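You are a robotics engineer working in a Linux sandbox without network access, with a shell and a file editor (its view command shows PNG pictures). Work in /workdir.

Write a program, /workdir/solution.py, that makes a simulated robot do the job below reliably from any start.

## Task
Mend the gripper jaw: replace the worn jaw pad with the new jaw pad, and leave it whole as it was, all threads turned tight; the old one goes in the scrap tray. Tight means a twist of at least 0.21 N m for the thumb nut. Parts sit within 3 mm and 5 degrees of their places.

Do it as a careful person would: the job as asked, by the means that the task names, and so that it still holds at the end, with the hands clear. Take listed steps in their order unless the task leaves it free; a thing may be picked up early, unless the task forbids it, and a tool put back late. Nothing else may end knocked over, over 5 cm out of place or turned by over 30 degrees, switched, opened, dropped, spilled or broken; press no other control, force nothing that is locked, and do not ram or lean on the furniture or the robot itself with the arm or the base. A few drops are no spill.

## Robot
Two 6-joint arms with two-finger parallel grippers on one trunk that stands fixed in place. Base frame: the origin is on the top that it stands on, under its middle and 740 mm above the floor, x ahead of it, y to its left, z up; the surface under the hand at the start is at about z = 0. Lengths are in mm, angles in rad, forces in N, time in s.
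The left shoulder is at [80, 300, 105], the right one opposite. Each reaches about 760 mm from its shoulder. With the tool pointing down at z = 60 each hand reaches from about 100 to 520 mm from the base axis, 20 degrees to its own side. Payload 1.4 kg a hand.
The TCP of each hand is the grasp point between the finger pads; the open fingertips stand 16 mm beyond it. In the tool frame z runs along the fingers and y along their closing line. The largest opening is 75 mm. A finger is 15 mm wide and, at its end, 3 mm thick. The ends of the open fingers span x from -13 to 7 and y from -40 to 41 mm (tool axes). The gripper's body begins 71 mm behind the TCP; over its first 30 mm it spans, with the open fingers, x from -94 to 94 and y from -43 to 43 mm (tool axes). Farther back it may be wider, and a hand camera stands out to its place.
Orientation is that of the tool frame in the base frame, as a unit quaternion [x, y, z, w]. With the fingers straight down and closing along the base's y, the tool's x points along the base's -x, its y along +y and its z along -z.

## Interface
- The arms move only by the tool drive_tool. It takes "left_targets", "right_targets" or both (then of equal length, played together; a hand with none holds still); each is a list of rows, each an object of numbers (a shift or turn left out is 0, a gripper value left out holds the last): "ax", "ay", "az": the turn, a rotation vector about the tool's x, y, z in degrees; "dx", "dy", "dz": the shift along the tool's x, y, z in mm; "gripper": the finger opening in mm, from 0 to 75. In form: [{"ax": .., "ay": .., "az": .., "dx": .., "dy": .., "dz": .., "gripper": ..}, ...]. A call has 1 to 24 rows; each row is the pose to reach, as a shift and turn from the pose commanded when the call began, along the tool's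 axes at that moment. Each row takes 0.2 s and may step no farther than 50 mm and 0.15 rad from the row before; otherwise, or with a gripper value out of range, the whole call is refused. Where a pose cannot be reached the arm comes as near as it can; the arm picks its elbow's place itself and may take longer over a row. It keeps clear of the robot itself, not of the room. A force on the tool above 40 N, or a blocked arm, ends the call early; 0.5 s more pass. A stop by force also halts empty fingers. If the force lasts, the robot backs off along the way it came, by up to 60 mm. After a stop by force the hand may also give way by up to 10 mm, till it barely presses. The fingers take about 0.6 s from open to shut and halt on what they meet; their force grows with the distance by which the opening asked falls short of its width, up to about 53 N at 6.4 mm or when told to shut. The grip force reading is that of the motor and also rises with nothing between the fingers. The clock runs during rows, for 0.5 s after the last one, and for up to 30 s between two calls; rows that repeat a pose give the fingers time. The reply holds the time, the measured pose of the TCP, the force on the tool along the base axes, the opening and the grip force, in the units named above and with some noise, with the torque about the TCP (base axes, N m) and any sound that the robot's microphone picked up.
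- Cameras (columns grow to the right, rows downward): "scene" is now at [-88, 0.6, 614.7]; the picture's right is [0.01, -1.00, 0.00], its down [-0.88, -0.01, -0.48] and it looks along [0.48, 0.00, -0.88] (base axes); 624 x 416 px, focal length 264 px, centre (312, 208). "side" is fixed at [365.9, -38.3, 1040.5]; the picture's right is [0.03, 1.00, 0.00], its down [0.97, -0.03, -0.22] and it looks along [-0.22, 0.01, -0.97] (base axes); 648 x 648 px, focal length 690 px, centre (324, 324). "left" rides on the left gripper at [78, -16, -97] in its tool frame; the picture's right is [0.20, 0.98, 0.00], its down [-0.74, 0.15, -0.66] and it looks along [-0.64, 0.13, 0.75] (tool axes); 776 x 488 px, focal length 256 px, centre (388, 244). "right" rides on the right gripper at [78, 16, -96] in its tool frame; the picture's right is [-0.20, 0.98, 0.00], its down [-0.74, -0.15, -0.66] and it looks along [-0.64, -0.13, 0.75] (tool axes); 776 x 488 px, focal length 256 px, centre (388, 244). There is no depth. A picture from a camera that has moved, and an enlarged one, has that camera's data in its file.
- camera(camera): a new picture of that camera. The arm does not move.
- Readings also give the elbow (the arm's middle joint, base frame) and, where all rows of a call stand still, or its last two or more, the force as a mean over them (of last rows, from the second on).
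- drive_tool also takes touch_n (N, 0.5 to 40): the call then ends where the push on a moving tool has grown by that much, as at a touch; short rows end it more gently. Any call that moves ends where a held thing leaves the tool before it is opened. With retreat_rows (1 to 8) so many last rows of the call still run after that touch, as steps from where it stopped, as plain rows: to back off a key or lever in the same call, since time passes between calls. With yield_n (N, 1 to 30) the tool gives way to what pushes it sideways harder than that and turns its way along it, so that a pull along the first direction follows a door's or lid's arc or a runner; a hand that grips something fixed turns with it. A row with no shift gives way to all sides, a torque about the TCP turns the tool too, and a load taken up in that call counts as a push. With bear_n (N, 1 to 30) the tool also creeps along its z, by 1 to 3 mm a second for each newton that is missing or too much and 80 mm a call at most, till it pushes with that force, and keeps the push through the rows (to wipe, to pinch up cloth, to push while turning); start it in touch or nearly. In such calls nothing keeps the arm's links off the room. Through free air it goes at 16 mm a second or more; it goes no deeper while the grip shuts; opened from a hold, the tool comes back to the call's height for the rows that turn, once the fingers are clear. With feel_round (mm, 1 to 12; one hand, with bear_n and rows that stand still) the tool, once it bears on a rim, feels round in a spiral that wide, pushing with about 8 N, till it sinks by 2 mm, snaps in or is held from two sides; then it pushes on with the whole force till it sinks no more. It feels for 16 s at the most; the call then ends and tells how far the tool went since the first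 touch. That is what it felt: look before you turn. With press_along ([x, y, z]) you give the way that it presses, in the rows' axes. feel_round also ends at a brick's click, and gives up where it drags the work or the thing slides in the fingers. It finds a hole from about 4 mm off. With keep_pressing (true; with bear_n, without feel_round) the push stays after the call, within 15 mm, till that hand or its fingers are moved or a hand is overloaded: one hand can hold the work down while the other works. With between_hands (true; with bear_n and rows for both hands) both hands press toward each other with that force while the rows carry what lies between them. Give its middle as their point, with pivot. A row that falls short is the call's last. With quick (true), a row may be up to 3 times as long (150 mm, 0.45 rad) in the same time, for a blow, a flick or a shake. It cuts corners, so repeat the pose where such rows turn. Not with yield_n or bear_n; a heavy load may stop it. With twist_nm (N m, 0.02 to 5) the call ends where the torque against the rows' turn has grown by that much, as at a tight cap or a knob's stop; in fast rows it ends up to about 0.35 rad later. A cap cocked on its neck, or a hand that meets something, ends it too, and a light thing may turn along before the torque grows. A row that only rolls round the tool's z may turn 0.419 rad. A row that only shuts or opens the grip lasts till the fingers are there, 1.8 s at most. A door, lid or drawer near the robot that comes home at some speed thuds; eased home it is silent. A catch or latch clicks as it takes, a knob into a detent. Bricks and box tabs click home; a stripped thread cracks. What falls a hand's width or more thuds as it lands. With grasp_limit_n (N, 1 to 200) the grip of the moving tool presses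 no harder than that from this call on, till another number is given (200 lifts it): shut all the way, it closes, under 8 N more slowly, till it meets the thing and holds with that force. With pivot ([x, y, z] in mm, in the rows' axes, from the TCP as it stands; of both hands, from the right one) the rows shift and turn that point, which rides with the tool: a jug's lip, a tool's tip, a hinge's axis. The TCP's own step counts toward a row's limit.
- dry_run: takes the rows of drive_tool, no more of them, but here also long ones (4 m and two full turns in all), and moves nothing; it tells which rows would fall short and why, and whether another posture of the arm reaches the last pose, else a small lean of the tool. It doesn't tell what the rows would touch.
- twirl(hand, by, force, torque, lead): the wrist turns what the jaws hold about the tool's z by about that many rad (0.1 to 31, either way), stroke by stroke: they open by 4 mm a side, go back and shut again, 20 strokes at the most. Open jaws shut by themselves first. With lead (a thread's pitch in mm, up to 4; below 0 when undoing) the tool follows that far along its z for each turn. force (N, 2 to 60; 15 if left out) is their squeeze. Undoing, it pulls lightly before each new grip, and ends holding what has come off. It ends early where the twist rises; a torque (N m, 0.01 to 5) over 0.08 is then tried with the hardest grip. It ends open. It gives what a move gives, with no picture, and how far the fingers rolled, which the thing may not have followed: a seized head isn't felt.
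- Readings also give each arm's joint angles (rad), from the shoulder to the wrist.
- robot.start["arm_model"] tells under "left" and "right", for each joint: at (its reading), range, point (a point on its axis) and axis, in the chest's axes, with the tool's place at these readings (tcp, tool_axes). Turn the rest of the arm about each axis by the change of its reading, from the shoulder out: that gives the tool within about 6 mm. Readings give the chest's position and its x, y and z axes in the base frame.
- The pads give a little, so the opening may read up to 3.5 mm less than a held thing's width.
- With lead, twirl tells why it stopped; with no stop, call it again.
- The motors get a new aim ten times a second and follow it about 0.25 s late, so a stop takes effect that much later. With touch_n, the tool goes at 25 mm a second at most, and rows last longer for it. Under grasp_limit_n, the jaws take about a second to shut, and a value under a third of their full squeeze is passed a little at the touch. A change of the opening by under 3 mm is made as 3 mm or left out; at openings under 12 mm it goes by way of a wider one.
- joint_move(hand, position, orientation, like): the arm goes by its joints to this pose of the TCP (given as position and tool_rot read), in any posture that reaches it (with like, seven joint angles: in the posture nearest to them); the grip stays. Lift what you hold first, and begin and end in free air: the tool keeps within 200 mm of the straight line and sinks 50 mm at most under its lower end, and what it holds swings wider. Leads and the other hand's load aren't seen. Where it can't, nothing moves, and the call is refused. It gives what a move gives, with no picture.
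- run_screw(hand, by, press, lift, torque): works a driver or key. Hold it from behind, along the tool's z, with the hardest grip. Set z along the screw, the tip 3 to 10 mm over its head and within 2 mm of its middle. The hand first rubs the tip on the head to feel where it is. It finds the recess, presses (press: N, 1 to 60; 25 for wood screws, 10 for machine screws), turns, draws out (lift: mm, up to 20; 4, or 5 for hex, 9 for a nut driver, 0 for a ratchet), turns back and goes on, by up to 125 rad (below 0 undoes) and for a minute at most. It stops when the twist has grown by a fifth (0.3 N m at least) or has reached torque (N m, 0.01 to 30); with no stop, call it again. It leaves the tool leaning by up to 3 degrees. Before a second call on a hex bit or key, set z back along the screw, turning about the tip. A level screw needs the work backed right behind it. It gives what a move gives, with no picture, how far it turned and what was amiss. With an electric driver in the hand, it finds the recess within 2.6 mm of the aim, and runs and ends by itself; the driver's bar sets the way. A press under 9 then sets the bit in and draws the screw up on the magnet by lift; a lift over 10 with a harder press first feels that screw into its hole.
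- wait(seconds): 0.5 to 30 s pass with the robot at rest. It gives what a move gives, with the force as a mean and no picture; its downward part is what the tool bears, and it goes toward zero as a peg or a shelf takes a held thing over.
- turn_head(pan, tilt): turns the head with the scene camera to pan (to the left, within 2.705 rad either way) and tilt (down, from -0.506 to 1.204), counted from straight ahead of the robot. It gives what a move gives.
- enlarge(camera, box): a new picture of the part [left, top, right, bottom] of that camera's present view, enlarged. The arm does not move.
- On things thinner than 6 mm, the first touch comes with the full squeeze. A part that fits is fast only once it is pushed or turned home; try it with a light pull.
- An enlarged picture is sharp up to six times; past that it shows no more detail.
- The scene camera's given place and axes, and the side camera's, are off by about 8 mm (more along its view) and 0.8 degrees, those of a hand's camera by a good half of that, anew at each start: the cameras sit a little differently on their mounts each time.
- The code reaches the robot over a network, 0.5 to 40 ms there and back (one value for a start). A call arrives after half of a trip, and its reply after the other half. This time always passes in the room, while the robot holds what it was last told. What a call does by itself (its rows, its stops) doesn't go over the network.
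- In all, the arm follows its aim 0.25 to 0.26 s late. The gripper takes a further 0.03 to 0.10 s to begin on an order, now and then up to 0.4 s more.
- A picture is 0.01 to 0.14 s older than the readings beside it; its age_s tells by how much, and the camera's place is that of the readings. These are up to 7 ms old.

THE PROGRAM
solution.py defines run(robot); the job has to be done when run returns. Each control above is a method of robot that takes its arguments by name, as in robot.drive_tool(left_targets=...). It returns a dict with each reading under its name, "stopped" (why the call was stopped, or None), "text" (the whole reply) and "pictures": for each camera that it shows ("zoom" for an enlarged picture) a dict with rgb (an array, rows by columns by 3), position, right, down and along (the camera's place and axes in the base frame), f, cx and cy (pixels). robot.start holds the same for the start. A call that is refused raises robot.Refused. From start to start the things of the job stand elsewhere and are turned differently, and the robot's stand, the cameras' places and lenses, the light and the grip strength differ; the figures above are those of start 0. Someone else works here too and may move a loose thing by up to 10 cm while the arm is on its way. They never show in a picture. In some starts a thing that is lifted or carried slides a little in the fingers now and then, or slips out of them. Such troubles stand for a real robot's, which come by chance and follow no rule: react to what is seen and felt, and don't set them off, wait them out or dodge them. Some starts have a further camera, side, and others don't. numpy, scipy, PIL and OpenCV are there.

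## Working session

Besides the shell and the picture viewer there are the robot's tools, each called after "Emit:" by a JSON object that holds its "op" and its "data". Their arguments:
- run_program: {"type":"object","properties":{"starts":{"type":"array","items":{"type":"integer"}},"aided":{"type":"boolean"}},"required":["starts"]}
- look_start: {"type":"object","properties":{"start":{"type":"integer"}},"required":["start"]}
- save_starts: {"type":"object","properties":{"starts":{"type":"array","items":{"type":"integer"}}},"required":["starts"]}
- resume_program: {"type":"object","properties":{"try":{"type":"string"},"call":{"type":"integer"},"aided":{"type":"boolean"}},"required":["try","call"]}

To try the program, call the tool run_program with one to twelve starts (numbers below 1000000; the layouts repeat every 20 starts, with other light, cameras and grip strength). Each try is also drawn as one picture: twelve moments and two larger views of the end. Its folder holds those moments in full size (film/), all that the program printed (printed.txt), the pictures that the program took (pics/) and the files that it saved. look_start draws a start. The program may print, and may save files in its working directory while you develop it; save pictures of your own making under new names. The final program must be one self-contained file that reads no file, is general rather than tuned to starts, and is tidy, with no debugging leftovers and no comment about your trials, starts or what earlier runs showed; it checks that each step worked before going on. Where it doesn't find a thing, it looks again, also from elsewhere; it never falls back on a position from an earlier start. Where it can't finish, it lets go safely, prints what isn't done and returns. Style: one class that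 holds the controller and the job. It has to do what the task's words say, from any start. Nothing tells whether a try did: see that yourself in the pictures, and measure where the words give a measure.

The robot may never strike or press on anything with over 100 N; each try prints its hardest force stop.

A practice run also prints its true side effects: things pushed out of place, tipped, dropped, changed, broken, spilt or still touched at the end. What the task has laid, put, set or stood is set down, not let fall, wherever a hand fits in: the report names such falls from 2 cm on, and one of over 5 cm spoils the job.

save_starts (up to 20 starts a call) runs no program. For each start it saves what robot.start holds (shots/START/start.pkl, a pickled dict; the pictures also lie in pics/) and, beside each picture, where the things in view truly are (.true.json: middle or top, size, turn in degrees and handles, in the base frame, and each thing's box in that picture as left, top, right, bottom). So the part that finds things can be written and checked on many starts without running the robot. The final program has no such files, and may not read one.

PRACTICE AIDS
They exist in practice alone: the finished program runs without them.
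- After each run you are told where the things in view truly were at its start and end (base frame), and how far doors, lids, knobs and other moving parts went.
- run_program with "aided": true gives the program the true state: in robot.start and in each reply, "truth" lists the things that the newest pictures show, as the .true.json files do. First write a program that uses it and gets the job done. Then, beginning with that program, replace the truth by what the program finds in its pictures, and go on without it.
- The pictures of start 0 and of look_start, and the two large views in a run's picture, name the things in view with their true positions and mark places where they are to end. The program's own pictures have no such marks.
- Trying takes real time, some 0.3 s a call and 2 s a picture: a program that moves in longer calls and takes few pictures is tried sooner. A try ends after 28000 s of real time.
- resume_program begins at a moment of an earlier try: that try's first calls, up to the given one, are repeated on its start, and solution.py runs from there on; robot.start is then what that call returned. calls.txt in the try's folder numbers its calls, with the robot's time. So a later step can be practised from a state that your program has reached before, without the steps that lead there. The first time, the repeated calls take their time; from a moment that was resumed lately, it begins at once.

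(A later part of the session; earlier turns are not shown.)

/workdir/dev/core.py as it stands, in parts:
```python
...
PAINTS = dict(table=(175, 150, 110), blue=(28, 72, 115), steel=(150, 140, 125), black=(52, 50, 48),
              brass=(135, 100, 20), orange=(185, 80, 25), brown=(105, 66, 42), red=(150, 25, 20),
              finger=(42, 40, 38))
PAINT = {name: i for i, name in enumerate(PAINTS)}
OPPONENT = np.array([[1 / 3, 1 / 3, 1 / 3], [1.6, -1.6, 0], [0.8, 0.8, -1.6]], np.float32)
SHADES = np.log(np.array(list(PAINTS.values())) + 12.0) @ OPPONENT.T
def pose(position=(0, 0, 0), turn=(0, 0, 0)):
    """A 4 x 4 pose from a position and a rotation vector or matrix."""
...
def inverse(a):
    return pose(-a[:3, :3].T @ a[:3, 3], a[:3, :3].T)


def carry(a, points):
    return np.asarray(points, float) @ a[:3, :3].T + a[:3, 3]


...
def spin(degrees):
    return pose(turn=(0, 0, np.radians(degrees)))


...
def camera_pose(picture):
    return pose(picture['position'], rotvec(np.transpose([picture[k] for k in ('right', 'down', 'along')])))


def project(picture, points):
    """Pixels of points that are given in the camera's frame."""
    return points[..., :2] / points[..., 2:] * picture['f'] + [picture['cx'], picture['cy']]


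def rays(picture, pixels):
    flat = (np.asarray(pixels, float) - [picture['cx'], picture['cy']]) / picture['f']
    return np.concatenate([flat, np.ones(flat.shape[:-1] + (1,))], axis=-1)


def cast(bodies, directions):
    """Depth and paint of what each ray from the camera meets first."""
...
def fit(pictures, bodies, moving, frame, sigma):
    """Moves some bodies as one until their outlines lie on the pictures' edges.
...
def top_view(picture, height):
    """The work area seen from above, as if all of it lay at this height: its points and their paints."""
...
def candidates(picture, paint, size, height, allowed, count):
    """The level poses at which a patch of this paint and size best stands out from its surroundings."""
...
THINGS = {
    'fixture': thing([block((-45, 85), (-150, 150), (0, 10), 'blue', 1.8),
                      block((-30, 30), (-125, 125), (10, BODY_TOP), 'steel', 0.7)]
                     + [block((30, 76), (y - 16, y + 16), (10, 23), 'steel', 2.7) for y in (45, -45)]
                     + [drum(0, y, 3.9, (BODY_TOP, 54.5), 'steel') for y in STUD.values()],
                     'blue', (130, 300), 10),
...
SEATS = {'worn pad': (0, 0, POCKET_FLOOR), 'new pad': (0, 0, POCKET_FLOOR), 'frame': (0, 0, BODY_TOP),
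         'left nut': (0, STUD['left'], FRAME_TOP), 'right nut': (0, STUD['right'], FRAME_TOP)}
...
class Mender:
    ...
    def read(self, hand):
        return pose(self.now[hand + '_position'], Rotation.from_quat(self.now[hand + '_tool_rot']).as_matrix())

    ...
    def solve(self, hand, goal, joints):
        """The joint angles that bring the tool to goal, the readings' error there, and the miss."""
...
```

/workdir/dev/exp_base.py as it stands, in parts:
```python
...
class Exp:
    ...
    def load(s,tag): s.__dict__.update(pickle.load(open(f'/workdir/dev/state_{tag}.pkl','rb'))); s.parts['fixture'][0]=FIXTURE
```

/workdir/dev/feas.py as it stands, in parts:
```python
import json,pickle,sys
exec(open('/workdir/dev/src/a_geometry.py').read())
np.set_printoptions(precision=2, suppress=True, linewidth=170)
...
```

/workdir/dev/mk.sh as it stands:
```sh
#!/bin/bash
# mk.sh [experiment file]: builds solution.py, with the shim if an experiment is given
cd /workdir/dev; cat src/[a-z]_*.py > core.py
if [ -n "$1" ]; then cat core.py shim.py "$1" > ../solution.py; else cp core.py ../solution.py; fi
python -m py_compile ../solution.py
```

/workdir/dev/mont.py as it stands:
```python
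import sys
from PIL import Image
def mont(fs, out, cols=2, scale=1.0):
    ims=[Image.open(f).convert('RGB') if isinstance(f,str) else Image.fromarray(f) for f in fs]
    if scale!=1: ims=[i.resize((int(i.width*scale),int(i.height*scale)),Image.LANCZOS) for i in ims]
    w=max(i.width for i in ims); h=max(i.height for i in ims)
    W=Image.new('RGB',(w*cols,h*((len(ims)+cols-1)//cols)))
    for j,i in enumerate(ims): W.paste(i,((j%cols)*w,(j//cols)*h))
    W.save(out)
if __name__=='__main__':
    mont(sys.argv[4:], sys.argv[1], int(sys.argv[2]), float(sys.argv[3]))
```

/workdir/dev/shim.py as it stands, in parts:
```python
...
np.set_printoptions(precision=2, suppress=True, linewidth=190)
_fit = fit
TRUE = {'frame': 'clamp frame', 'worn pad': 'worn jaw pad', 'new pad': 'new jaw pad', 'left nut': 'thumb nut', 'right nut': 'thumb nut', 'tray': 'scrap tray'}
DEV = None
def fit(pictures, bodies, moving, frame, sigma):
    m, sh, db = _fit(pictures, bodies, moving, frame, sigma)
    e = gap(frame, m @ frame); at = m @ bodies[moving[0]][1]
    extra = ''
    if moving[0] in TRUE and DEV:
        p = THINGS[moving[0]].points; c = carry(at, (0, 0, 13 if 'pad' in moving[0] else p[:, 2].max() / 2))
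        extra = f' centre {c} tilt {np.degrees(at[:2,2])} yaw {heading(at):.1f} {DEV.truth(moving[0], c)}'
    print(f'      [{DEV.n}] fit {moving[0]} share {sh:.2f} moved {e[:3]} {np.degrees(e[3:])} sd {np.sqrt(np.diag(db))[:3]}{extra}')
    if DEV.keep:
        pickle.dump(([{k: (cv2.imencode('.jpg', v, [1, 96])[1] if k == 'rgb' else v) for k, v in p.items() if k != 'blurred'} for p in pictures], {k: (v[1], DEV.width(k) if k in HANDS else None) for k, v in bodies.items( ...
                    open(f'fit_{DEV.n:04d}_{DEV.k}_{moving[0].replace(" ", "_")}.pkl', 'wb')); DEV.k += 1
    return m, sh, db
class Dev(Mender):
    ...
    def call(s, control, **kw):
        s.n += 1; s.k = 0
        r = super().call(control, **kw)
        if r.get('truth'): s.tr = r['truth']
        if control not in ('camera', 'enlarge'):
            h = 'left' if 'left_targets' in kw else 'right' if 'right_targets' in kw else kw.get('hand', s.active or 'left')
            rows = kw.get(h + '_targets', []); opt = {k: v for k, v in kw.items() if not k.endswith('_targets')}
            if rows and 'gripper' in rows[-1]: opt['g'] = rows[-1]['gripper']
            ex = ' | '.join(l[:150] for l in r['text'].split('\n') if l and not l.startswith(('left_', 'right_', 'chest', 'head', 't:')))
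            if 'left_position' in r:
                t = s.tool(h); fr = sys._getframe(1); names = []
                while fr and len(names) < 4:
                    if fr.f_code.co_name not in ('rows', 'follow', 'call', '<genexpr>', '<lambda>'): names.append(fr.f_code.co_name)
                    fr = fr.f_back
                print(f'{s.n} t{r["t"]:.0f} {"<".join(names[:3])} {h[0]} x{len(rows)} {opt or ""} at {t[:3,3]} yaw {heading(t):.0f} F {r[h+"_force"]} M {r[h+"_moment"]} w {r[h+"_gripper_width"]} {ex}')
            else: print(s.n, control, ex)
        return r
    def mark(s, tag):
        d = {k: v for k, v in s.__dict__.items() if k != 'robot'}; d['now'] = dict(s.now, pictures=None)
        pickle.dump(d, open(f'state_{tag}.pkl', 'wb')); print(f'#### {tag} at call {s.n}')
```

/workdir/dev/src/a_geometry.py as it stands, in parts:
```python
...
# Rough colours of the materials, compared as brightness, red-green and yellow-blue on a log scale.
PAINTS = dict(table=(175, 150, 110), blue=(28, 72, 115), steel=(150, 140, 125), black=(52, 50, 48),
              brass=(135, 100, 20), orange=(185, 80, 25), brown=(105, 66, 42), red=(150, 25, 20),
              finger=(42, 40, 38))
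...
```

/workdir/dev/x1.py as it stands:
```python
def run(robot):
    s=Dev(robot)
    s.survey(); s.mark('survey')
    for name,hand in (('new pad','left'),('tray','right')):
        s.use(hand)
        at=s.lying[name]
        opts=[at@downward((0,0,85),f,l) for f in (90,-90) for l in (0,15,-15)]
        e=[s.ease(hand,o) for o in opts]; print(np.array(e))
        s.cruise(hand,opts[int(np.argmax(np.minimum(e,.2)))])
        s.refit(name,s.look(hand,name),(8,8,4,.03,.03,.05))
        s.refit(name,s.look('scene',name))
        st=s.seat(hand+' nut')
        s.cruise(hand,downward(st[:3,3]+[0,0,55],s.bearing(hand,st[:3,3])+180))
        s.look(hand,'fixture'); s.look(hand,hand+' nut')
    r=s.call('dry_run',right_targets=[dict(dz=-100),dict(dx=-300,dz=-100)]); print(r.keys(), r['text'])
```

```bash
cd /workdir/dev; python - <<'E'
s=open('shim.py').read()
s=s.replace("_fit = fit\n","_fit = fit\n_log = open('log.txt', 'w', buffering=1)\ndef log(*a): print(*a, file=_log)\n")
s=s.replace("    print(f'      [","    log(f'      [").replace("                print(f'{s.n} t","                log(f'{s.n} t").replace("else: print(s.n, control, ex)","else: log(s.n, control, ex)").replace("print(f'#### {tag}","log(f'#### {tag}")
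s=s.replace("not l.startswith(('left_', 'right_', 'chest', 'head', 't:'))","not l.startswith(('left_', 'right_', 'chest', 'head', 't:', 'left joints', 'right joints'))")
open('shim.py','w').write(s)
E
cat > t2.py <<'E'
from core import *
import pickle
from mont import mont
ims=[]
pal=np.array(list(PAINTS.values())+[(255,255,255)],np.uint8)
for i in (0,4,5,7,13,14):
    p=dict(pickle.load(open(f'/workdir/shots/{i}/start.pkl','rb'))['pictures']['scene']); p['pose']=camera_pose(p)
    pts,pa=top_view(p,10); ims.append(pal[pa][::-1,::-1].copy())
    print(i,[[c[:2,3] for c in candidates(p,THINGS[n].paint,THINGS[n].size,THINGS[n].level,lambda p:p[...,0]<400,3)] for n in ('fixture','tray','new pad')])
mont(ims,'/tmp/a.png',2,1.7)
E
python t2.py
```

```text
0 [[], [array([ 267., -306.]), array([ 261., -204.])], [array([234., 288.]), array([198., 345.]), array([270., 231.])]]
4 [[array([324.,  30.])], [array([ 327., -267.]), array([ 321., -369.]), array([ 312., -165.])], [array([270., 339.]), array([201., 342.]), array([339., 336.])]]
5 [[], [array([ 255., -216.]), array([ 252., -318.]), array([ 255., -114.])], [array([ 63., 171.]), array([126., 195.]), array([  6., 135.])]]
7 [[], [array([ 231., -219.]), array([ 225., -117.])], []]
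13 [[], [array([ 330., -363.]), array([ 303., -264.])], [array([141.,  54.]), array([207.,  69.])]]
14 [[], [array([ 315., -288.]), array([ 315., -390.]), array([ 303., -186.])], [array([201., 321.])]]
```

View /tmp/a.png

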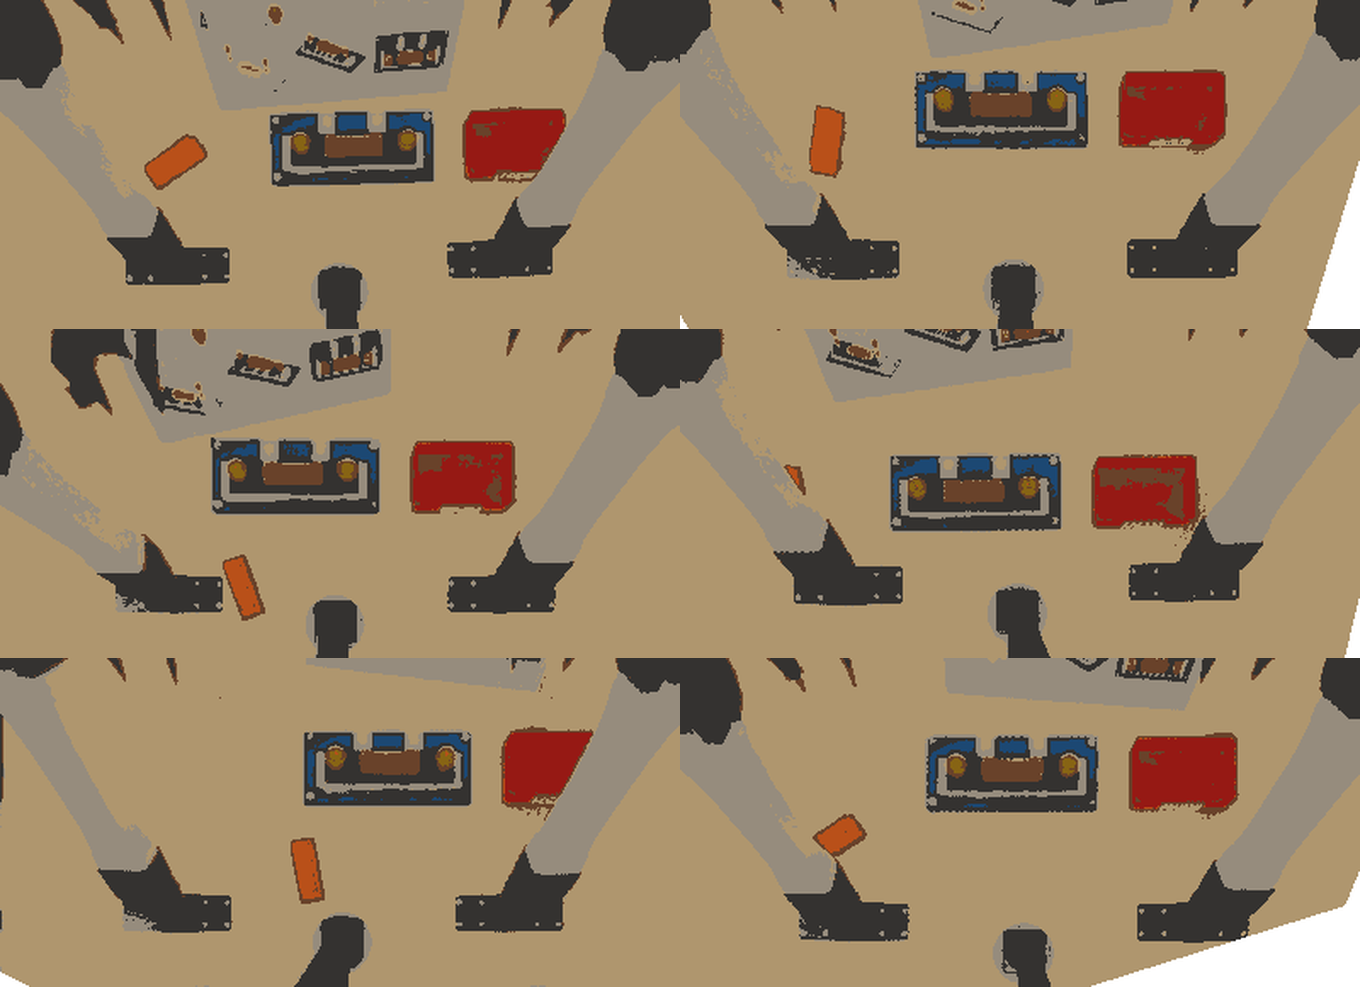

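```bash
cd /workdir/dev; cat > t3.py <<'E'
from core import *
import pickle,json
np.set_printoptions(precision=2, suppress=True, linewidth=170)
acc={}
for i in range(20):
    p=dict(pickle.load(open(f'/workdir/shots/{i}/start.pkl','rb'))['pictures']['scene']); p['pose']=camera_pose(p)
    t={x['name']:x for x in json.load(open(f'/workdir/shots/{i}/pics/000_scene.true.json'))['things']}
    F=pose((*t['clamp frame']['centre'][:2],0))
    b={'fixture':(THINGS['fixture'].shapes,F)}
    for n in SEATS:
        if n!='new pad': b[n]=(THINGS[n].shapes,F@pose(SEATS[n]))
    if 'new jaw pad' in t and i not in(7,9,15): b['new pad']=(THINGS['new pad'].shapes,pose((*t['new jaw pad']['centre'][:2],0))@spin(t['new jaw pad']['yaw']+90))
    m,sh,_=fit([p],b,['fixture'],p['pose'],(8,8,10,.015,.015,.015)); p['pose']=inverse(m)@p['pose']
    h,w=p['rgb'].shape[:2]; uv=np.stack(np.meshgrid(np.arange(w)+.5,np.arange(h)+.5),-1).reshape(-1,2)
    d,pa=cast({k:(s,inverse(p['pose'])@a) for k,(s,a) in b.items()},rays(p,uv)); pa=pa.reshape(h,w)
    shade=np.log(p['rgb']+12.)@OPPONENT.T
    u=project(p,carry(inverse(p['pose']),carry(F,[(x,y,0) for x in(-70,-90) for y in(-100,-50,0,50,100)]))).astype(int)
    tb=np.median(shade[u[:,1],u[:,0]],0); acc.setdefault('tabledelta',[]).append(tb-SHADES[0])
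    for k,n in enumerate(PAINTS):
        mk=cv2.erode((pa==k).astype(np.uint8),np.ones((2,2)))>0
        if k and mk.sum()>10: acc.setdefault(n,[]).append(np.median(shade[mk],0)-tb+SHADES[0])
for n,v in acc.items():
    v=np.array(v); print(n,np.median(v,0),v.std(0),SHADES[PAINT.get(n,0)],np.exp(np.linalg.solve(OPPONENT,np.median(v,0)))-12)
E
python t3.py
```

```text
tabledelta [-0.   -0.02 -0.05] [0.07 0.06 0.07] [5.04 0.23 0.57] [-11.02 -11.   -10.98]
blue [ 4.37 -0.49 -0.54] [0.03 0.02 0.02] [ 4.32 -1.19 -1.25] [48.65 70.28 87.28]
steel [4.73 0.15 0.3 ] [0.04 0.01 0.02] [5.01 0.1  0.22] [113.95 102.47  87.71]
black [4.09 0.13 0.22] [0.03 0.01 0.02] [4.13 0.05 0.08] [53.35 48.33 42.59]
brass [4.47 0.49 1.69] [0.06 0.01 0.05] [4.39 0.44 2.22] [132.82  94.47  31.24]
orange [4.51 1.13 1.82] [0.14 0.06 0.12] [4.47 1.22 2.07] [177.3   81.64  30.73]
brown [4.49 0.54 0.81] [0.03 0.01 0.02] [4.37 0.65 0.91] [113.62  77.45  51.86]
```

```bash
cd /workdir/dev; python - <<'E'
s=open('src/a_geometry.py').read()
s=s.replace("blue=(28, 72, 115)","blue=(42, 70, 97)").replace("black=(52, 50, 48)","black=(53, 50, 46)").replace("brass=(135, 100, 20), orange=(185, 80, 25), brown=(105, 66, 42)","brass=(134, 97, 26), orange=(180, 80, 28), brown=(110, 72, 47)")
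open('src/a_geometry.py','w').write(s)
E
./mk.sh x1.py; python t2.py
```

```text
0 [[array([258., -30.])], [array([ 267., -306.]), array([ 261., -204.])], [array([234., 288.]), array([198., 345.]), array([270., 231.])]]
4 [[array([327.,  30.])], [array([ 327., -267.]), array([ 327., -369.]), array([ 312., -165.])], [array([270., 339.]), array([201., 342.]), array([339., 336.])]]
5 [[array([258.,  72.])], [array([ 255., -216.]), array([ 252., -318.]), array([ 255., -114.])], [array([ 60., 168.]), array([123., 192.]), array([ -3., 144.])]]
7 [[array([231.,  78.])], [array([ 231., -219.]), array([ 225., -117.]), array([ 231., -321.])], []]
13 [[array([321., -90.])], [array([ 330., -360.])], [array([141.,  57.]), array([207.,  72.]), array([75., 42.])]]
14 [[array([315.,  12.])], [array([ 315., -288.]), array([ 303., -186.]), array([ 309., -390.])], [array([195., 330.]), array([231., 273.])]]
```

Emit:
{"op": "run_program", "data": {"starts": [0,5,7,9], "aided": true}}

```text
start 0: the program ran to its end; ended at 33 s after 48 calls; force stops 0; side effects: none; picture: runs/011_start0/film.png
truly, at the start (base frame, mm): new jaw pad middle [252.0, 298.0, 13.0], turned -57.0 degrees; clamp frame middle [250.0, -30.0, 38.0], turned -90.0 degrees; thumb nut middle [250.0, 60.0, 55.0], turned -90.0 degrees; thumb nut middle [250.0, -120.0, 55.0], turned -90.0 degrees; worn jaw pad middle [250.0, -30.0, 42.0], turned -90.0 degrees; jaw scrap top [260.0, -320.0, 4.0], turned -90.0 degrees; scrap tray middle [260.0, -320.0, 18.0], turned -90.0 degrees; marker pen middle [620.0, 440.0, 9.0], turned -75.0 degrees; leaflet middle [455.0, 8.0, 133.0], turned -86.0 degrees; folding rule middle [620.0, -510.0, 17.0], turned -97.0 degrees
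truly, at the end (base frame, mm): new jaw pad middle [252.0, 298.0, 13.0], turned -57.0 degrees; clamp frame middle [250.0, -30.0, 38.0], turned -90.0 degrees; thumb nut middle [250.0, 60.0, 55.0], turned -90.0 degrees; thumb nut middle [250.0, -120.0, 55.0], turned -90.0 degrees; worn jaw pad middle [250.0, -30.0, 42.0], turned -90.0 degrees; jaw scrap top [260.0, -320.0, 4.0], turned -90.0 degrees; scrap tray middle [260.0, -320.0, 18.0], turned -90.0 degrees; leaflet middle [455.0, 8.0, 133.0], turned -86.0 degrees; marker pen middle [620.0, 440.0, 9.0], turned -75.0 degrees
[ 0.36  0.41  0.25  0.12 -0.12  0.33]
[ 0.11 -0.03  0.2  -1.   -1.   -1.  ]
dict_keys(['stopped', 'text', 'right hand would fall short', 'truth', 'pictures']) right hand would fall short: row 1, 2 (row 1: joint 4 at its end (1 is at the shoulder); short by 30.0 mm and 0.0 rad; no clear posture reaches the last pose from here)

start 5: the program ran to its end; ended at 44 s after 45 calls; force stops 0; side effects: none; picture: runs/011_start5/film.png
truly, at the start (base frame, mm): new jaw pad middle [72.0, 165.0, 13.0], turned -160.0 degrees; clamp frame middle [250.0, 70.0, 38.0], turned -90.0 degrees; thumb nut middle [250.0, 160.0, 55.0], turned -90.0 degrees; thumb nut middle [250.0, -20.0, 55.0], turned -90.0 degrees; worn jaw pad middle [250.0, 70.0, 42.0], turned -90.0 degrees; jaw scrap top [260.0, -220.0, 4.0], turned -90.0 degrees; scrap tray middle [260.0, -220.0, 18.0], turned -90.0 degrees; leaflet middle [468.0, 127.0, 133.0], turned -77.0 degrees; folding rule middle [620.0, -410.0, 17.0], turned -97.0 degrees; marker pen middle [620.0, 540.0, 9.0], turned -75.0 degrees
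truly, at the end (base frame, mm): new jaw pad middle [72.0, 165.0, 13.0], turned -160.0 degrees; clamp frame middle [250.0, 70.0, 38.0], turned -90.0 degrees; thumb nut middle [250.0, 160.0, 55.0], turned -90.0 degrees; thumb nut middle [250.0, -20.0, 55.0], turned -90.0 degrees; worn jaw pad middle [250.0, 70.0, 42.0], turned -90.0 degrees; jaw scrap top [260.0, -220.0, 4.0], turned -90.0 degrees; scrap tray middle [260.0, -220.0, 18.0], turned -90.0 degrees; leaflet middle [468.0, 127.0, 133.0], turned -77.0 degrees; marker pen middle [620.0, 540.0, 9.0], turned -75.0 degrees
[0.09 0.1  0.11 0.24 0.18 0.21]
[0.3  0.08 0.43 0.4  0.46 0.31]
dict_keys(['stopped', 'text', 'right hand would fall short', 'truth', 'pictures']) right hand would fall short: row 1, 2 (row 1: joint 4 at its end (1 is at the shoulder); short by 49.0 mm and 0.0 rad; no clear posture reaches the last pose from here)

start 7: the program ran to its end; ended at 53 s after 73 calls; force stops 0; side effects: none; picture: runs/011_start7/film.png
truly, at the start (base frame, mm): new jaw pad middle [212.0, 393.0, 13.0], turned -170.0 degrees; clamp frame middle [200.0, 70.0, 38.0], turned -90.0 degrees; thumb nut middle [200.0, 160.0, 55.0], turned -90.0 degrees; thumb nut middle [200.0, -20.0, 55.0], turned -90.0 degrees; worn jaw pad middle [200.0, 70.0, 42.0], turned -90.0 degrees; jaw scrap top [210.0, -220.0, 4.0], turned -90.0 degrees; leaflet middle [505.0, 121.0, 133.0], turned -82.0 degrees; folding rule middle [570.0, -410.0, 17.0], turned -97.0 degrees; scrap tray middle [210.0, -220.0, 18.0], turned -90.0 degrees; marker pen middle [570.0, 540.0, 9.0], turned -75.0 degrees
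truly, at the end (base frame, mm): new jaw pad middle [212.0, 393.0, 13.0], turned -170.0 degrees; clamp frame middle [200.0, 70.0, 38.0], turned -90.0 degrees; thumb nut middle [200.0, 160.0, 55.0], turned -90.0 degrees; thumb nut middle [200.0, -20.0, 55.0], turned -90.0 degrees; worn jaw pad middle [200.0, 70.0, 42.0], turned -90.0 degrees; jaw scrap top [210.0, -220.0, 4.0], turned -90.0 degrees; scrap tray middle [210.0, -220.0, 18.0], turned -90.0 degrees; leaflet middle [505.0, 121.0, 133.0], turned -82.0 degrees; marker pen middle [570.0, 540.0, 9.0], turned -75.0 degrees
[ 0.16  0.05  0.23 -1.   -1.   -0.31]
[ 0.13 -0.13  0.3   0.38  0.39  0.28]
dict_keys(['stopped', 'text', 'right hand would fall short', 'truth', 'pictures']) right hand would fall short: row 1, 2 (row 1: joint 4 at its end (1 is at the shoulder); short by 39.0 mm and 0.0 rad; no clear posture reaches the last pose from here)

start 9: the program ran to its end; ended at 39 s after 49 calls; force stops 0; side effects: none; picture: runs/011_start9/film.png
truly, at the start (base frame, mm): new jaw pad middle [189.0, 351.0, 13.0], turned 102.0 degrees; clamp frame middle [300.0, 120.0, 38.0], turned -90.0 degrees; thumb nut middle [300.0, 210.0, 55.0], turned -90.0 degrees; thumb nut middle [300.0, 30.0, 55.0], turned -90.0 degrees; worn jaw pad middle [300.0, 120.0, 42.0], turned -90.0 degrees; jaw scrap top [310.0, -170.0, 4.0], turned -90.0 degrees; scrap tray middle [310.0, -170.0, 18.0], turned -90.0 degrees; leaflet middle [588.0, 84.0, 133.0], turned -105.0 degrees; folding rule middle [670.0, -360.0, 17.0], turned -97.0 degrees; marker pen middle [670.0, 590.0, 9.0], turned -75.0 degrees
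truly, at the end (base frame, mm): new jaw pad middle [189.0, 351.0, 13.0], turned 102.0 degrees; clamp frame middle [300.0, 120.0, 38.0], turned -90.0 degrees; thumb nut middle [300.0, 210.0, 55.0], turned -90.0 degrees; thumb nut middle [300.0, 30.0, 55.0], turned -90.0 degrees; worn jaw pad middle [300.0, 120.0, 42.0], turned -90.0 degrees; jaw scrap top [310.0, -170.0, 4.0], turned -90.0 degrees; scrap tray middle [310.0, -170.0, 18.0], turned -90.0 degrees; leaflet middle [588.0, 84.0, 133.0], turned -105.0 degrees
[0.21 0.18 0.24 0.27 0.25 0.24]
[ 0.15 -0.01  0.3   0.38  0.5   0.24]
dict_keys(['stopped', 'text', 'right hand would fall short', 'truth', 'pictures']) right hand would fall short: row 1, 2 (row 1: joint 4 at its end (1 is at the shoulder); short by 101.0 mm and 0.0 rad; no clear posture reaches the last pose from here)
```

```bash
cd /workdir/runs; for k in 0 7 9; do echo == $k; grep -v '^[0-9]* t[0-9]* .*\(cruise\|survey\)' 011_start$k/log.txt | cut -c1-250 | sed 's/^ *//' | tail -n +3; done; ls 011_start0/pics | head -50 | tr '\n' ' '
```

```text
== 0
[11] fit fixture share 0.69 moved [ 0.29 10.48 -5.58] [0.05 2.41 1.42] sd [0.92 0.5  1.62]
[11] fit fixture share 0.75 moved [  6.55  -4.96 -12.02] [ 1.13 -0.87  0.63] sd [0.67 0.22 1.08]
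[13] fit fixture share 0.99 moved [  7.86   0.8  -21.25] [ 0.23  0.4  -0.52] sd [2.05 1.84 0.78]
[15] fit tray share 0.56 moved [-3.87  2.15 -0.31] [-0.11 -0.16 -4.01] sd [0.91 0.88 1.37] centre [ 272.08 -315.82   17.19] tilt [-0.16  0.12] yaw 2.0 TRUE ([260.0, -320.0, 18.0], -90.0, 0)
[15] fit tray share 0.56 moved [-3.7   2.03 -0.55] [-0.16 -0.23 -3.99] sd [0.93 0.89 1.41] centre [ 272.23 -315.92   16.95] tilt [-0.23  0.17] yaw 2.0 TRUE ([260.0, -320.0, 18.0], -90.0, 0)
[16] fit tray share 0.12 moved [-3.33  3.28 -0.31] [-0.04  0.01  1.88] sd [1.52 1.58 1.9 ] centre [ 275.67 -416.71   17.19] tilt [0.01 0.04] yaw 1.9 TRUE ([260.0, -320.0, 18.0], -90.0, 0)
[16] fit tray share 0.11 moved [-3.09  1.1  -0.69] [-0.19  0.03  1.64] sd [1.45 1.69 1.81] centre [ 275.91 -418.84   16.81] tilt [0.03 0.2 ] yaw 1.6 TRUE ([260.0, -320.0, 18.0], -90.0, 0)
[17] fit tray share 0.18 moved [ 3.33 -3.54  0.3 ] [ 0.07 -0.02 -8.98] sd [1.17 1.79 1.87] centre [ 267.33 -219.56   17.8 ] tilt [-0.02 -0.07] yaw 3.0 TRUE ([260.0, -320.0, 18.0], -90.0, 0)
[17] fit tray share 0.10 moved [ 0.61  0.94 -0.13] [ 0.5   0.1  -5.47] sd [1.38 1.8  1.8 ] centre [ 264.63 -215.22   17.37] tilt [ 0.07 -0.5 ] yaw 6.5 TRUE ([260.0, -320.0, 18.0], -90.0, 0)
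[20] fit tray share 0.66 moved [-26.45  16.89  -1.4 ] [ -0.14   0.08 -16.06] sd [0.57 1.64 1.96] centre [ 231.58 -340.08   16.1 ] tilt [0.1  0.13] yaw 91.9 TRUE ([260.0, -320.0, 18.0], -90.0, 0)
[20] fit tray share 0.70 moved [-0.46  0.54 -0.09] [ 0.89  0.08 -0.15] sd [0.31 1.65 1.84] centre [ 231.14 -339.8    16.  ] tilt [ 0.18 -0.76] yaw 91.8 TRUE ([260.0, -320.0, 18.0], -90.0, 0)
[22] fit new pad share 0.69 moved [ 1.71  3.51 -1.14] [-0.09  0.08 -0.51] sd [1.04 0.23 1.45] centre [241.73 303.53  11.86] tilt [0.08 0.09] yaw 35.5 TRUE ([252.0, 298.0, 13.0], -57.0, 0)
[22] fit new pad share 0.69 moved [ 0.31  0.3  -0.71] [-0.15  0.21  0.02] sd [1.03 0.23 1.42] centre [242.08 303.86  11.15] tilt [0.29 0.24] yaw 35.5 TRUE ([252.0, 298.0, 13.0], -57.0, 0)
#### survey at call 22
[25] fit fixture share 0.97 moved [ 9.43 -6.42 -1.93] [ 2.36  0.46 -4.02] sd [3.66 4.96 8.59]
[25] fit new pad share 0.97 moved [0.04 0.03 2.85] [ 2.44 -0.15 -0.35] sd [0.09 0.22 0.44] centre [242.09 303.34  13.99] tilt [ 0.14 -2.21] yaw 35.1 TRUE ([252.0, 298.0, 13.0], -57.0, 0)
[27] fit fixture share 0.96 moved [ 0.48 -0.01 -0.8 ] [-0. -0.  0.] sd [2.38 2.33 4.28]
[27] fit new pad share 0.83 moved [-0.61 -0.12 -1.27] [-0.52 -0.21  0.88] sd [1.   0.22 1.47] centre [241.44 303.34  12.73] tilt [-0.04 -1.69] yaw 36.0 TRUE ([252.0, 298.0, 13.0], -57.0, 0)
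[31] fit fixture share 0.95 moved [-5.28  1.97  1.58] [ 0.52 -0.01 -0.46] sd [0.54 0.31 0.59]
[33] fit fixture share 0.94 moved [ 0.03 -0.07  0.6 ] [-0.04  0.12 -0.01] sd [0.32 0.47 0.43]
[38] fit fixture share 0.70 moved [-14.62  -1.7   -0.51] [ 2.77  2.25 -0.6 ] sd [2.78 1.81 3.34]
[38] fit tray share 0.31 moved [ 9.   -6.3   2.51] [-1.29 -0.95  1.17] sd [1.77 3.07 3.62] centre [ 239.85 -345.72   18.51] tilt [-0.77  0.52] yaw 93.0 TRUE ([260.0, -320.0, 18.0], -90.0, 0)
[40] fit fixture share 0.97 moved [ 0.18 -0.04 -0.25] [-0.02  0.    0.02] sd [2.36 2.33 3.59]
[40] fit tray share 0.23 moved [ 9.73 -6.52  2.8 ] [ 0.11 -0.03 -0.33] sd [1.32 1.51 1.79] centre [ 240.86 -346.35   18.8 ] tilt [ 0.14 -0.87] yaw 91.5 TRUE ([260.0, -320.0, 18.0], -90.0, 0)
[45] fit fixture share 0.90 moved [ 8.09  0.35 -1.62] [1.25 0.57 0.39] sd [0.44 0.45 0.68]
[47] fit fixture share 0.90 moved [-0.03 -0.66 -0.36] [ 0.37 -0.02 -0.01] sd [0.33 0.43 0.56]
48 dry_run right hand would fall short: row 1, 2 (row 1: joint 4 at its end (1 is at the shoulder); short by 30.0 mm and 0.0 rad; no clear posture reaches the la
== 7
[11] fit fixture share 0.90 moved [-5.51  1.36  2.87] [ 0.1  -0.33  0.73] sd [0.34 0.16 0.64]
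[11] fit fixture share 0.90 moved [-0.13 -0.02  0.28] [-0.03 -0.01 -0.02] sd [0.34 0.16 0.65]
[13] fit fixture share 0.98 moved [-1.91 -0.12  2.38] [ 0.03 -0.16 -0.03] sd [1.97 1.83 0.75]
[15] fit tray share 0.58 moved [-0.58  2.98 -3.45] [ 0.18 -0.16  0.67] sd [0.73 0.5  1.12] centre [ 227.37 -219.08   14.05] tilt [-0.16 -0.18] yaw 0.7 TRUE ([210.0, -220.0, 18.0], -90.0, 0)
[15] fit tray share 0.58 moved [-0.56  2.95 -3.49] [ 0.28 -0.3   0.73] sd [0.75 0.51 1.16] centre [ 227.35 -219.14   14.01] tilt [-0.3  -0.28] yaw 0.7 TRUE ([210.0, -220.0, 18.0], -90.0, 0)
[16] fit tray share 0.22 moved [ 4.24 -6.39  0.5 ] [  0.09  -0.04 -10.54] sd [1.08 1.55 1.86] centre [ 223.23 -126.41   18.  ] tilt [-0.05 -0.09] yaw 1.5 TRUE ([210.0, -220.0, 18.0], -90.0, 0)
[16] fit tray share 0.07 moved [-1.05 -1.5  -0.08] [ 0.12  0.02 -1.68] sd [1.43 1.73 1.82] centre [ 217.95 -121.54   17.42] tilt [ 0.02 -0.12] yaw 10.3 TRUE ([210.0, -220.0, 18.0], -90.0, 0)
[22] fit tray share 0.59 moved [-0.64  3.04 -3.36] [ 0.17 -0.15  0.67] sd [0.73 0.5  1.12] centre [ 227.32 -219.02   14.14] tilt [-0.15 -0.17] yaw 0.7 TRUE ([210.0, -220.0, 18.0], -90.0, 0)
[22] fit tray share 0.59 moved [-0.62  3.01 -3.38] [ 0.25 -0.29  0.72] sd [0.75 0.51 1.15] centre [ 227.29 -219.07   14.12] tilt [-0.29 -0.25] yaw 0.7 TRUE ([210.0, -220.0, 18.0], -90.0, 0)
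[23] fit tray share 0.21 moved [ 4.29 -4.78  0.4 ] [  0.1   -0.03 -10.56] sd [1.1  1.54 1.87] centre [ 223.28 -124.81   17.9 ] tilt [-0.03 -0.09] yaw 1.4 TRUE ([210.0, -220.0, 18.0], -90.0, 0)
[23] fit tray share 0.09 moved [-1.13 -0.46 -0.26] [ 0.13  0.06 -1.65] sd [1.46 1.94 1.82] centre [ 217.88 -120.5    17.24] tilt [ 0.05 -0.13] yaw 10.4 TRUE ([210.0, -220.0, 18.0], -90.0, 0)
[29] fit tray share 0.60 moved [-0.56  2.94 -3.49] [ 0.16 -0.14  0.66] sd [0.72 0.49 1.1 ] centre [ 227.4  -219.11   14.01] tilt [-0.14 -0.17] yaw 0.7 TRUE ([210.0, -220.0, 18.0], -90.0, 0)
[29] fit tray share 0.59 moved [-0.61  2.96 -3.41] [ 0.29 -0.33  0.74] sd [0.75 0.5  1.15] centre [ 227.29 -219.13   14.08] tilt [-0.33 -0.29] yaw 0.7 TRUE ([210.0, -220.0, 18.0], -90.0, 0)
[30] fit tray share 0.20 moved [ 4.26 -1.99  0.32] [  0.1   -0.02 -10.52] sd [1.11 1.7  1.88] centre [ 223.25 -122.02   17.82] tilt [-0.03 -0.1 ] yaw 1.5 TRUE ([210.0, -220.0, 18.0], -90.0, 0)
[30] fit tray share 0.08 moved [-1.12 -0.07 -0.34] [ 0.13  0.07 -1.5 ] sd [1.37 1.57 1.81] centre [ 217.9  -120.11   17.16] tilt [ 0.07 -0.13] yaw 10.5 TRUE ([210.0, -220.0, 18.0], -90.0, 0)
[36] fit tray share 0.59 moved [-0.54  2.92 -3.48] [ 0.16 -0.15  0.67] sd [0.73 0.49 1.11] centre [ 227.41 -219.13   14.02] tilt [-0.15 -0.16] yaw 0.7 TRUE ([210.0, -220.0, 18.0], -90.0, 0)
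[36] fit tray share 0.59 moved [-0.55  2.91 -3.48] [ 0.26 -0.31  0.74] sd [0.74 0.5  1.14] centre [ 227.36 -219.17   14.02] tilt [-0.31 -0.27] yaw 0.7 TRUE ([210.0, -220.0, 18.0], -90.0, 0)
[37] fit tray share 0.17 moved [-1.04  1.71 -0.31] [ 0.04  0.03 -4.88] sd [1.19 1.69 1.9 ] centre [ 223.97 -118.3    17.19] tilt [ 0.03 -0.04] yaw 1.1 TRUE ([210.0, -220.0, 18.0], -90.0, 0)
[37] fit tray share 0.18 moved [-1.2  -0.71 -0.33] [ 0.38  0.08 -4.4 ] sd [1.13 1.36 1.8 ] centre [ 223.82 -120.82   17.17] tilt [ 0.07 -0.39] yaw 1.6 TRUE ([210.0, -220.0, 18.0], -90.0, 0)
[40] fit tray share 0.93 moved [-8.01 -0.74 -5.  ] [-0.47 -0.05 -3.85] sd [0.35 0.19 0.72] centre [ 213.98 -216.6    12.5 ] tilt [-0.03  0.47] yaw -3.8 TRUE ([210.0, -220.0, 18.0], -90.0, 0)
[40] fit tray share 0.93 moved [ 1.06  1.84 -2.27] [-0.39 -0.31 -0.09] sd [0.41 0.26 0.89] centre [ 214.95 -214.64   10.22] tilt [-0.34  0.86] yaw -3.9 TRUE ([210.0, -220.0, 18.0], -90.0, 0)
[42] fit new pad share 0.40 moved [-8.95  0.54 -1.02] [ 0.06 -0.01 -0.8 ] sd [1.1  1.47 1.9 ] centre [219.05 396.53  11.98] tilt [-0.01 -0.06] yaw 101.2 TRUE ([212.0, 393.0, 13.0], -170.0, 0)
[42] fit new pad share 0.42 moved [-8.32  1.2  -1.86] [ 0.11  0.07 -0.72] sd [1.03 1.38 1.77] centre [219.69 397.17  11.14] tilt [ 0.07 -0.11] yaw 101.3 TRUE ([212.0, 393.0, 13.0], -170.0, 0)
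[43] fit new pad share 0.11 moved [-3.28  3.45 -0.27] [0.02 0.02 0.2 ] sd [1.63 1.6  1.94] centre [158.72 384.44  12.73] tilt [ 0.02 -0.02] yaw 102.2 TRUE ([212.0, 393.0, 13.0], -170.0, 0)
[43] fit new pad share 0.10 moved [-2.95  3.22 -0.19] [0.04 0.03 0.48] sd [1.4  1.6  1.85] centre [159.06 384.21  12.81] tilt [ 0.03 -0.04] yaw 102.5 TRUE ([212.0, 393.0, 13.0], -170.0, 0)
[44] fit new pad share 0.22 moved [-10.44  -0.73  -0.86] [ 0.06 -0.05  0.34] sd [1.44 1.47 1.93] centre [283.55 410.26  12.14] tilt [-0.05 -0.06] yaw 102.3 TRUE ([212.0, 393.0, 13.0], -170.0, 0)
[44] fit new pad share 0.17 moved [-2.34  0.8  -0.59] [ 0.12 -0.1   0.17] sd [1.46 1.52 1.84] centre [291.64 411.77  12.41] tilt [-0.1  -0.12] yaw 102.2 TRUE ([212.0, 393.0, 13.0], -170.0, 0)
[46] fit new pad share 0.95 moved [-8.07  2.53 -5.28] [0.16 0.18 2.51] sd [0.43 0.35 0.8 ] centre [204.98 398.49   7.72] tilt [ 0.19 -0.15] yaw 98.5 TRUE ([212.0, 393.0, 13.0], -170.0, 0)
[46] fit new pad share 0.96 moved [ 0.28  0.57 -1.  ] [-0.08  0.32  0.13] sd [0.39 0.37 0.82] centre [205.33 399.09   6.72] tilt [ 0.51 -0.07] yaw 98.6 TRUE ([212.0, 393.0, 13.0], -170.0, 0)
#### survey at call 46
[49] fit fixture share 0.94 moved [-6.9  -2.62  0.86] [-2.17  4.39 -1.85] sd [3.6  2.96 6.33]
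[49] fit new pad share 0.91 moved [14.35 -4.01  7.34] [ 0.74 -0.07  2.49] sd [0.08 0.1  0.45] centre [219.67 394.91  14.06] tilt [ 0.46 -0.78] yaw 101.1 TRUE ([212.0, 393.0, 13.0], -170.0, 0)
[51] fit fixture share 0.87 moved [ 0.33 -0.02 -0.46] [ 0.01 -0.01 -0.02] sd [2.32 2.3  3.93]
[51] fit new pad share 0.43 moved [-0.62  1.75 -1.04] [ 0.29 -0.04 -0.02] sd [1.   1.45 1.75] centre [219.04 396.6   13.02] tilt [ 0.42 -1.07] yaw 101.1 TRUE ([212.0, 393.0, 13.0], -170.0, 0)
[56] fit fixture share 0.95 moved [-2.07 -4.56  0.31] [-0.85 -0.99  0.  ] sd [0.51 0.47 0.68]
[58] fit fixture share 0.94 moved [-0.26  0.86  0.2 ] [-0.38 -0.13  0.06] sd [0.3  0.37 0.54]
[63] fit fixture share 0.00 moved [0. 0. 0.] [0. 0. 0.] sd [24.82 22.69 15.09]
[63] fit fixture share 0.00 moved [0. 0. 0.] [0. 0. 0.] sd [49.63 45.39 30.17]
[63] fit tray share 0.90 moved [-4.28 -7.73  4.16] [-0.73 -0.78  0.29] sd [0.39 0.29 0.71] centre [ 210.43 -222.15   14.38] tilt [-1.13  1.58] yaw -3.6 TRUE ([210.0, -220.0, 18.0], -90.0, 0)
[65] fit fixture share 0.89 moved [ 0.1   0.03 -0.21] [0. 0. 0.] sd [2.33 2.3  3.96]
[65] fit tray share 0.55 moved [15.02  2.98  1.92] [0.04 0.12 3.18] sd [1.05 0.41 1.66] centre [ 225.46 -219.2    16.3 ] tilt [-1.1   1.47] yaw -0.5 TRUE ([210.0, -220.0, 18.0], -90.0, 0)
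[70] fit fixture share 0.84 moved [-21.22   5.84  -4.17] [ 1.35 -1.13 -4.4 ] sd [0.5  0.41 0.5 ]
[72] fit fixture share 0.86 moved [-1.22 -0.46 -0.67] [-0.14 -0.34 -0.06] sd [0.34 0.67 0.41]
73 dry_run right hand would fall short: row 1, 2 (row 1: joint 4 at its end (1 is at the shoulder); short by 39.0 mm and 0.0 rad; no clear posture reaches the la
== 9
[11] fit fixture share 0.90 moved [ 1.2   2.21 -4.29] [-0.22  0.2  -0.26] sd [0.53 0.23 0.79]
[11] fit fixture share 0.90 moved [ 0.46  0.13 -0.71] [ 0.09 -0.06  0.06] sd [0.52 0.23 0.78]
[13] fit fixture share 0.99 moved [ 1.56  0.25 -4.26] [-0.07  0.12  0.07] sd [2.09 1.78 1.06]
[15] fit tray share 0.84 moved [-3.31  1.1  -3.03] [ 0.03 -0.05 -0.21] sd [0.61 0.27 0.81] centre [ 317.67 -166.91   14.47] tilt [-0.05 -0.03] yaw -0.2 TRUE ([310.0, -170.0, 18.0], -90.0, 0)
[15] fit tray share 0.81 moved [ 0.45 -0.17 -0.6 ] [-0.03 -0.11 -0.01] sd [0.62 0.27 0.82] centre [ 318.08 -167.07   13.88] tilt [-0.16  0.  ] yaw -0.2 TRUE ([310.0, -170.0, 18.0], -90.0, 0)
[17] fit new pad share 0.56 moved [ 0.61  4.04 -2.7 ] [-0.28 -0.07  1.06] sd [1.04 0.79 1.68] centre [195.59 358.1   10.3 ] tilt [-0.07  0.28] yaw 13.1 TRUE ([189.0, 351.0, 13.0], 102.0, 0)
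[17] fit new pad share 0.57 moved [ 0.48  3.79 -2.41] [-0.83 -0.17  0.69] sd [1.01 0.78 1.62] centre [195.44 357.98  10.59] tilt [-0.18  0.83] yaw 12.7 TRUE ([189.0, 351.0, 13.0], 102.0, 0)
[18] fit new pad share 0.18 moved [ 0.19 -4.28 -0.56] [ 0.   -0.02  2.95] sd [1.53 1.14 1.94] centre [180.19 415.72  12.44] tilt [-0.02 -0.01] yaw 14.9 TRUE ([189.0, 351.0, 13.0], 102.0, 0)
[18] fit new pad share 0.17 moved [ 0.93 -3.34 -0.73] [ 0.05 -0.02  0.64] sd [1.39 1.06 1.85] centre [180.93 416.65  12.27] tilt [-0.02 -0.05] yaw 12.6 TRUE ([189.0, 351.0, 13.0], 102.0, 0)
[19] fit new pad share 0.19 moved [ 0.3   0.39 -0.25] [-0.   -0.02  0.16] sd [1.41 0.96 1.96] centre [210.29 288.39  12.75] tilt [-0.02  0.  ] yaw 12.2 TRUE ([189.0, 351.0, 13.0], 102.0, 0)
[19] fit new pad share 0.19 moved [ 0.25  0.35 -0.19] [-0.01 -0.04  0.1 ] sd [1.3  0.93 1.88] centre [210.24 288.35  12.81] tilt [-0.04  0.01] yaw 12.1 TRUE ([189.0, 351.0, 13.0], 102.0, 0)
[21] fit new pad share 0.03 moved [-10.19   0.44  -0.17] [ 0.01  0.01 -1.55] sd [1.17 0.61 2.  ] centre [154.81 405.44  12.83] tilt [ 0.01 -0.01] yaw 52.5 TRUE ([189.0, 351.0, 13.0], 102.0, 0)
[21] fit new pad share 0.01 moved [-2.27  0.72 -0.18] [ 0.01  0.01 -0.05] sd [0.87 0.74 1.98] centre [162.74 405.72  12.82] tilt [ 0.01 -0.01] yaw 53.9 TRUE ([189.0, 351.0, 13.0], 102.0, 0)
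[22] fit new pad share 1.00 moved [-25.21  -1.89  -1.02] [  0.06   0.02 -28.62] sd [0.21 0.13 0.88] centre [187.79 355.1   11.98] tilt [ 0.   -0.06] yaw 13.4 TRUE ([189.0, 351.0, 13.0], 102.0, 0)
[22] fit new pad share 1.00 moved [-0.03  0.   -0.07] [ 0.03  0.   -0.08] sd [0.22 0.11 0.91] centre [187.75 355.09  11.91] tilt [ 0.   -0.09] yaw 13.3 TRUE ([189.0, 351.0, 13.0], 102.0, 0)
#### survey at call 22
[25] fit fixture share 0.88 moved [-6.44 -3.61 -0.04] [-0.53  0.35  0.46] sd [ 8.89  9.12 10.24]
[25] fit new pad share 0.93 moved [4.69 1.36 1.56] [ 1.25 -1.05 -0.15] sd [0.08 0.16 0.48] centre [192.2  356.17  13.47] tilt [-1.04 -1.34] yaw 13.1 TRUE ([189.0, 351.0, 13.0], 102.0, 0)
[27] fit fixture share 0.99 moved [ 0.2  0.2 -0.5] [ 0.02 -0.   -0.01] sd [2.39 2.36 3.61]
[27] fit new pad share 0.80 moved [ 2.82  1.49 -0.29] [-0.44 -0.06 -0.66] sd [0.93 0.79 1.77] centre [195.01 357.76  13.18] tilt [-1.12 -0.88] yaw 12.5 TRUE ([189.0, 351.0, 13.0], 102.0, 0)
[31] fit fixture share 0.97 moved [-3.38 -3.82 -3.56] [-0.14 -0.88  0.95] sd [0.37 0.29 0.5 ]
[33] fit fixture share 0.98 moved [-0.49  0.11 -0.02] [-0.06 -0.17  0.07] sd [0.52 0.26 0.41]
[39] fit fixture share 0.00 moved [0. 0. 0.] [0. 0. 0.] sd [25.55 24.18 17.23]
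[39] fit fixture share 0.00 moved [0. 0. 0.] [0. 0. 0.] sd [51.09 48.35 34.46]
[39] fit tray share 0.88 moved [-7.09  3.96  5.14] [ 1.9  -1.18 -4.35] sd [0.25 0.12 0.31] centre [ 310.61 -163.67   19.  ] tilt [-1.42 -1.84] yaw -4.6 TRUE ([310.0, -170.0, 18.0], -90.0, 0)
[41] fit fixture share 1.00 moved [ 0.02 -0.04 -0.14] [-0.03 -0.    0.03] sd [2.43 2.37 4.36]
[41] fit tray share 0.81 moved [ 5.86 -3.84 -3.37] [-1.3   1.05  4.45] sd [0.77 0.28 1.03] centre [ 316.82 -167.14   15.65] tilt [-0.27 -0.6 ] yaw -0.1 TRUE ([310.0, -170.0, 18.0], -90.0, 0)
[46] fit fixture share 0.82 moved [-18.47   8.91  -4.3 ] [ 4.31  1.38 -4.6 ] sd [0.65 0.35 0.46]
[48] fit fixture share 0.83 moved [-0.72  0.25 -0.03] [ 0.11 -0.31 -0.08] sd [0.63 0.6  0.47]
49 dry_run right hand would fall short: row 1, 2 (row 1: joint 4 at its end (1 is at the shoulder); short by 101.0 mm and 0.0 rad; no clear posture reaches the l
000_left.json 000_left.png 000_right.json 000_right.png 000_scene.json 000_scene.png 000_side.json 000_side.png 005_left.json 005_left.png 006_zoom.json 006_zoom.png 008_right.json 008_right.png 009_zoom.json 009_zoom.png 011_scene.json 011_scene.png 012_zoom.json 012_zoom.png 013_scene.json 013_scene.png 014_zoom.json 014_zoom.png 015_scene.json 015_scene.png 016_zoom.json 016_zoom.png 017_zoom.json 017_zoom.png 018_zoom.json 018_zoom.png 019_left.json 019_left.png 020_right.json 020_right.png 021_zoom.json 021_zoom.png 022_scene.json 022_scene.png 023_zoom.json 023_zoom.png 025_left.json 025_left.png 026_zoom.json 026_zoom.png 027_scene.json 027_scene.png 028_zoom.json 028_zoom.png 
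```

```bash
cd /workdir/runs; python ../dev/mont.py /tmp/a.png 2 0.9 011_start9/pics/040_zoom.png 011_start9/pics/042_zoom.png 011_start7/pics/064_zoom.png 011_start9/pics/026_zoom.png 011_start0/pics/026_zoom.png 011_start7/pics/047_zoom.png
```

```text
Traceback (most recent call last):
  File "/workdir/runs/../dev/mont.py", line 11, in <module>
    mont(sys.argv[4:], sys.argv[1], int(sys.argv[2]), float(sys.argv[3]))
    ~~~~^^^^^^^^^^^^^^^^^^^^^^^^^^^^^^^^^^^^^^^^^^^^^^^^^^^^^^^^^^^^^^^^^
  File "/workdir/runs/../dev/mont.py", line 4, in mont
    ims=[Image.open(f).convert('RGB') if isinstance(f,str) else Image.fromarray(f) for f in fs]
         ~~~~~~~~~~^^^
FileNotFoundError: [Errno 2] No such file or directory: '011_start9/pics/040_zoom.png'
```

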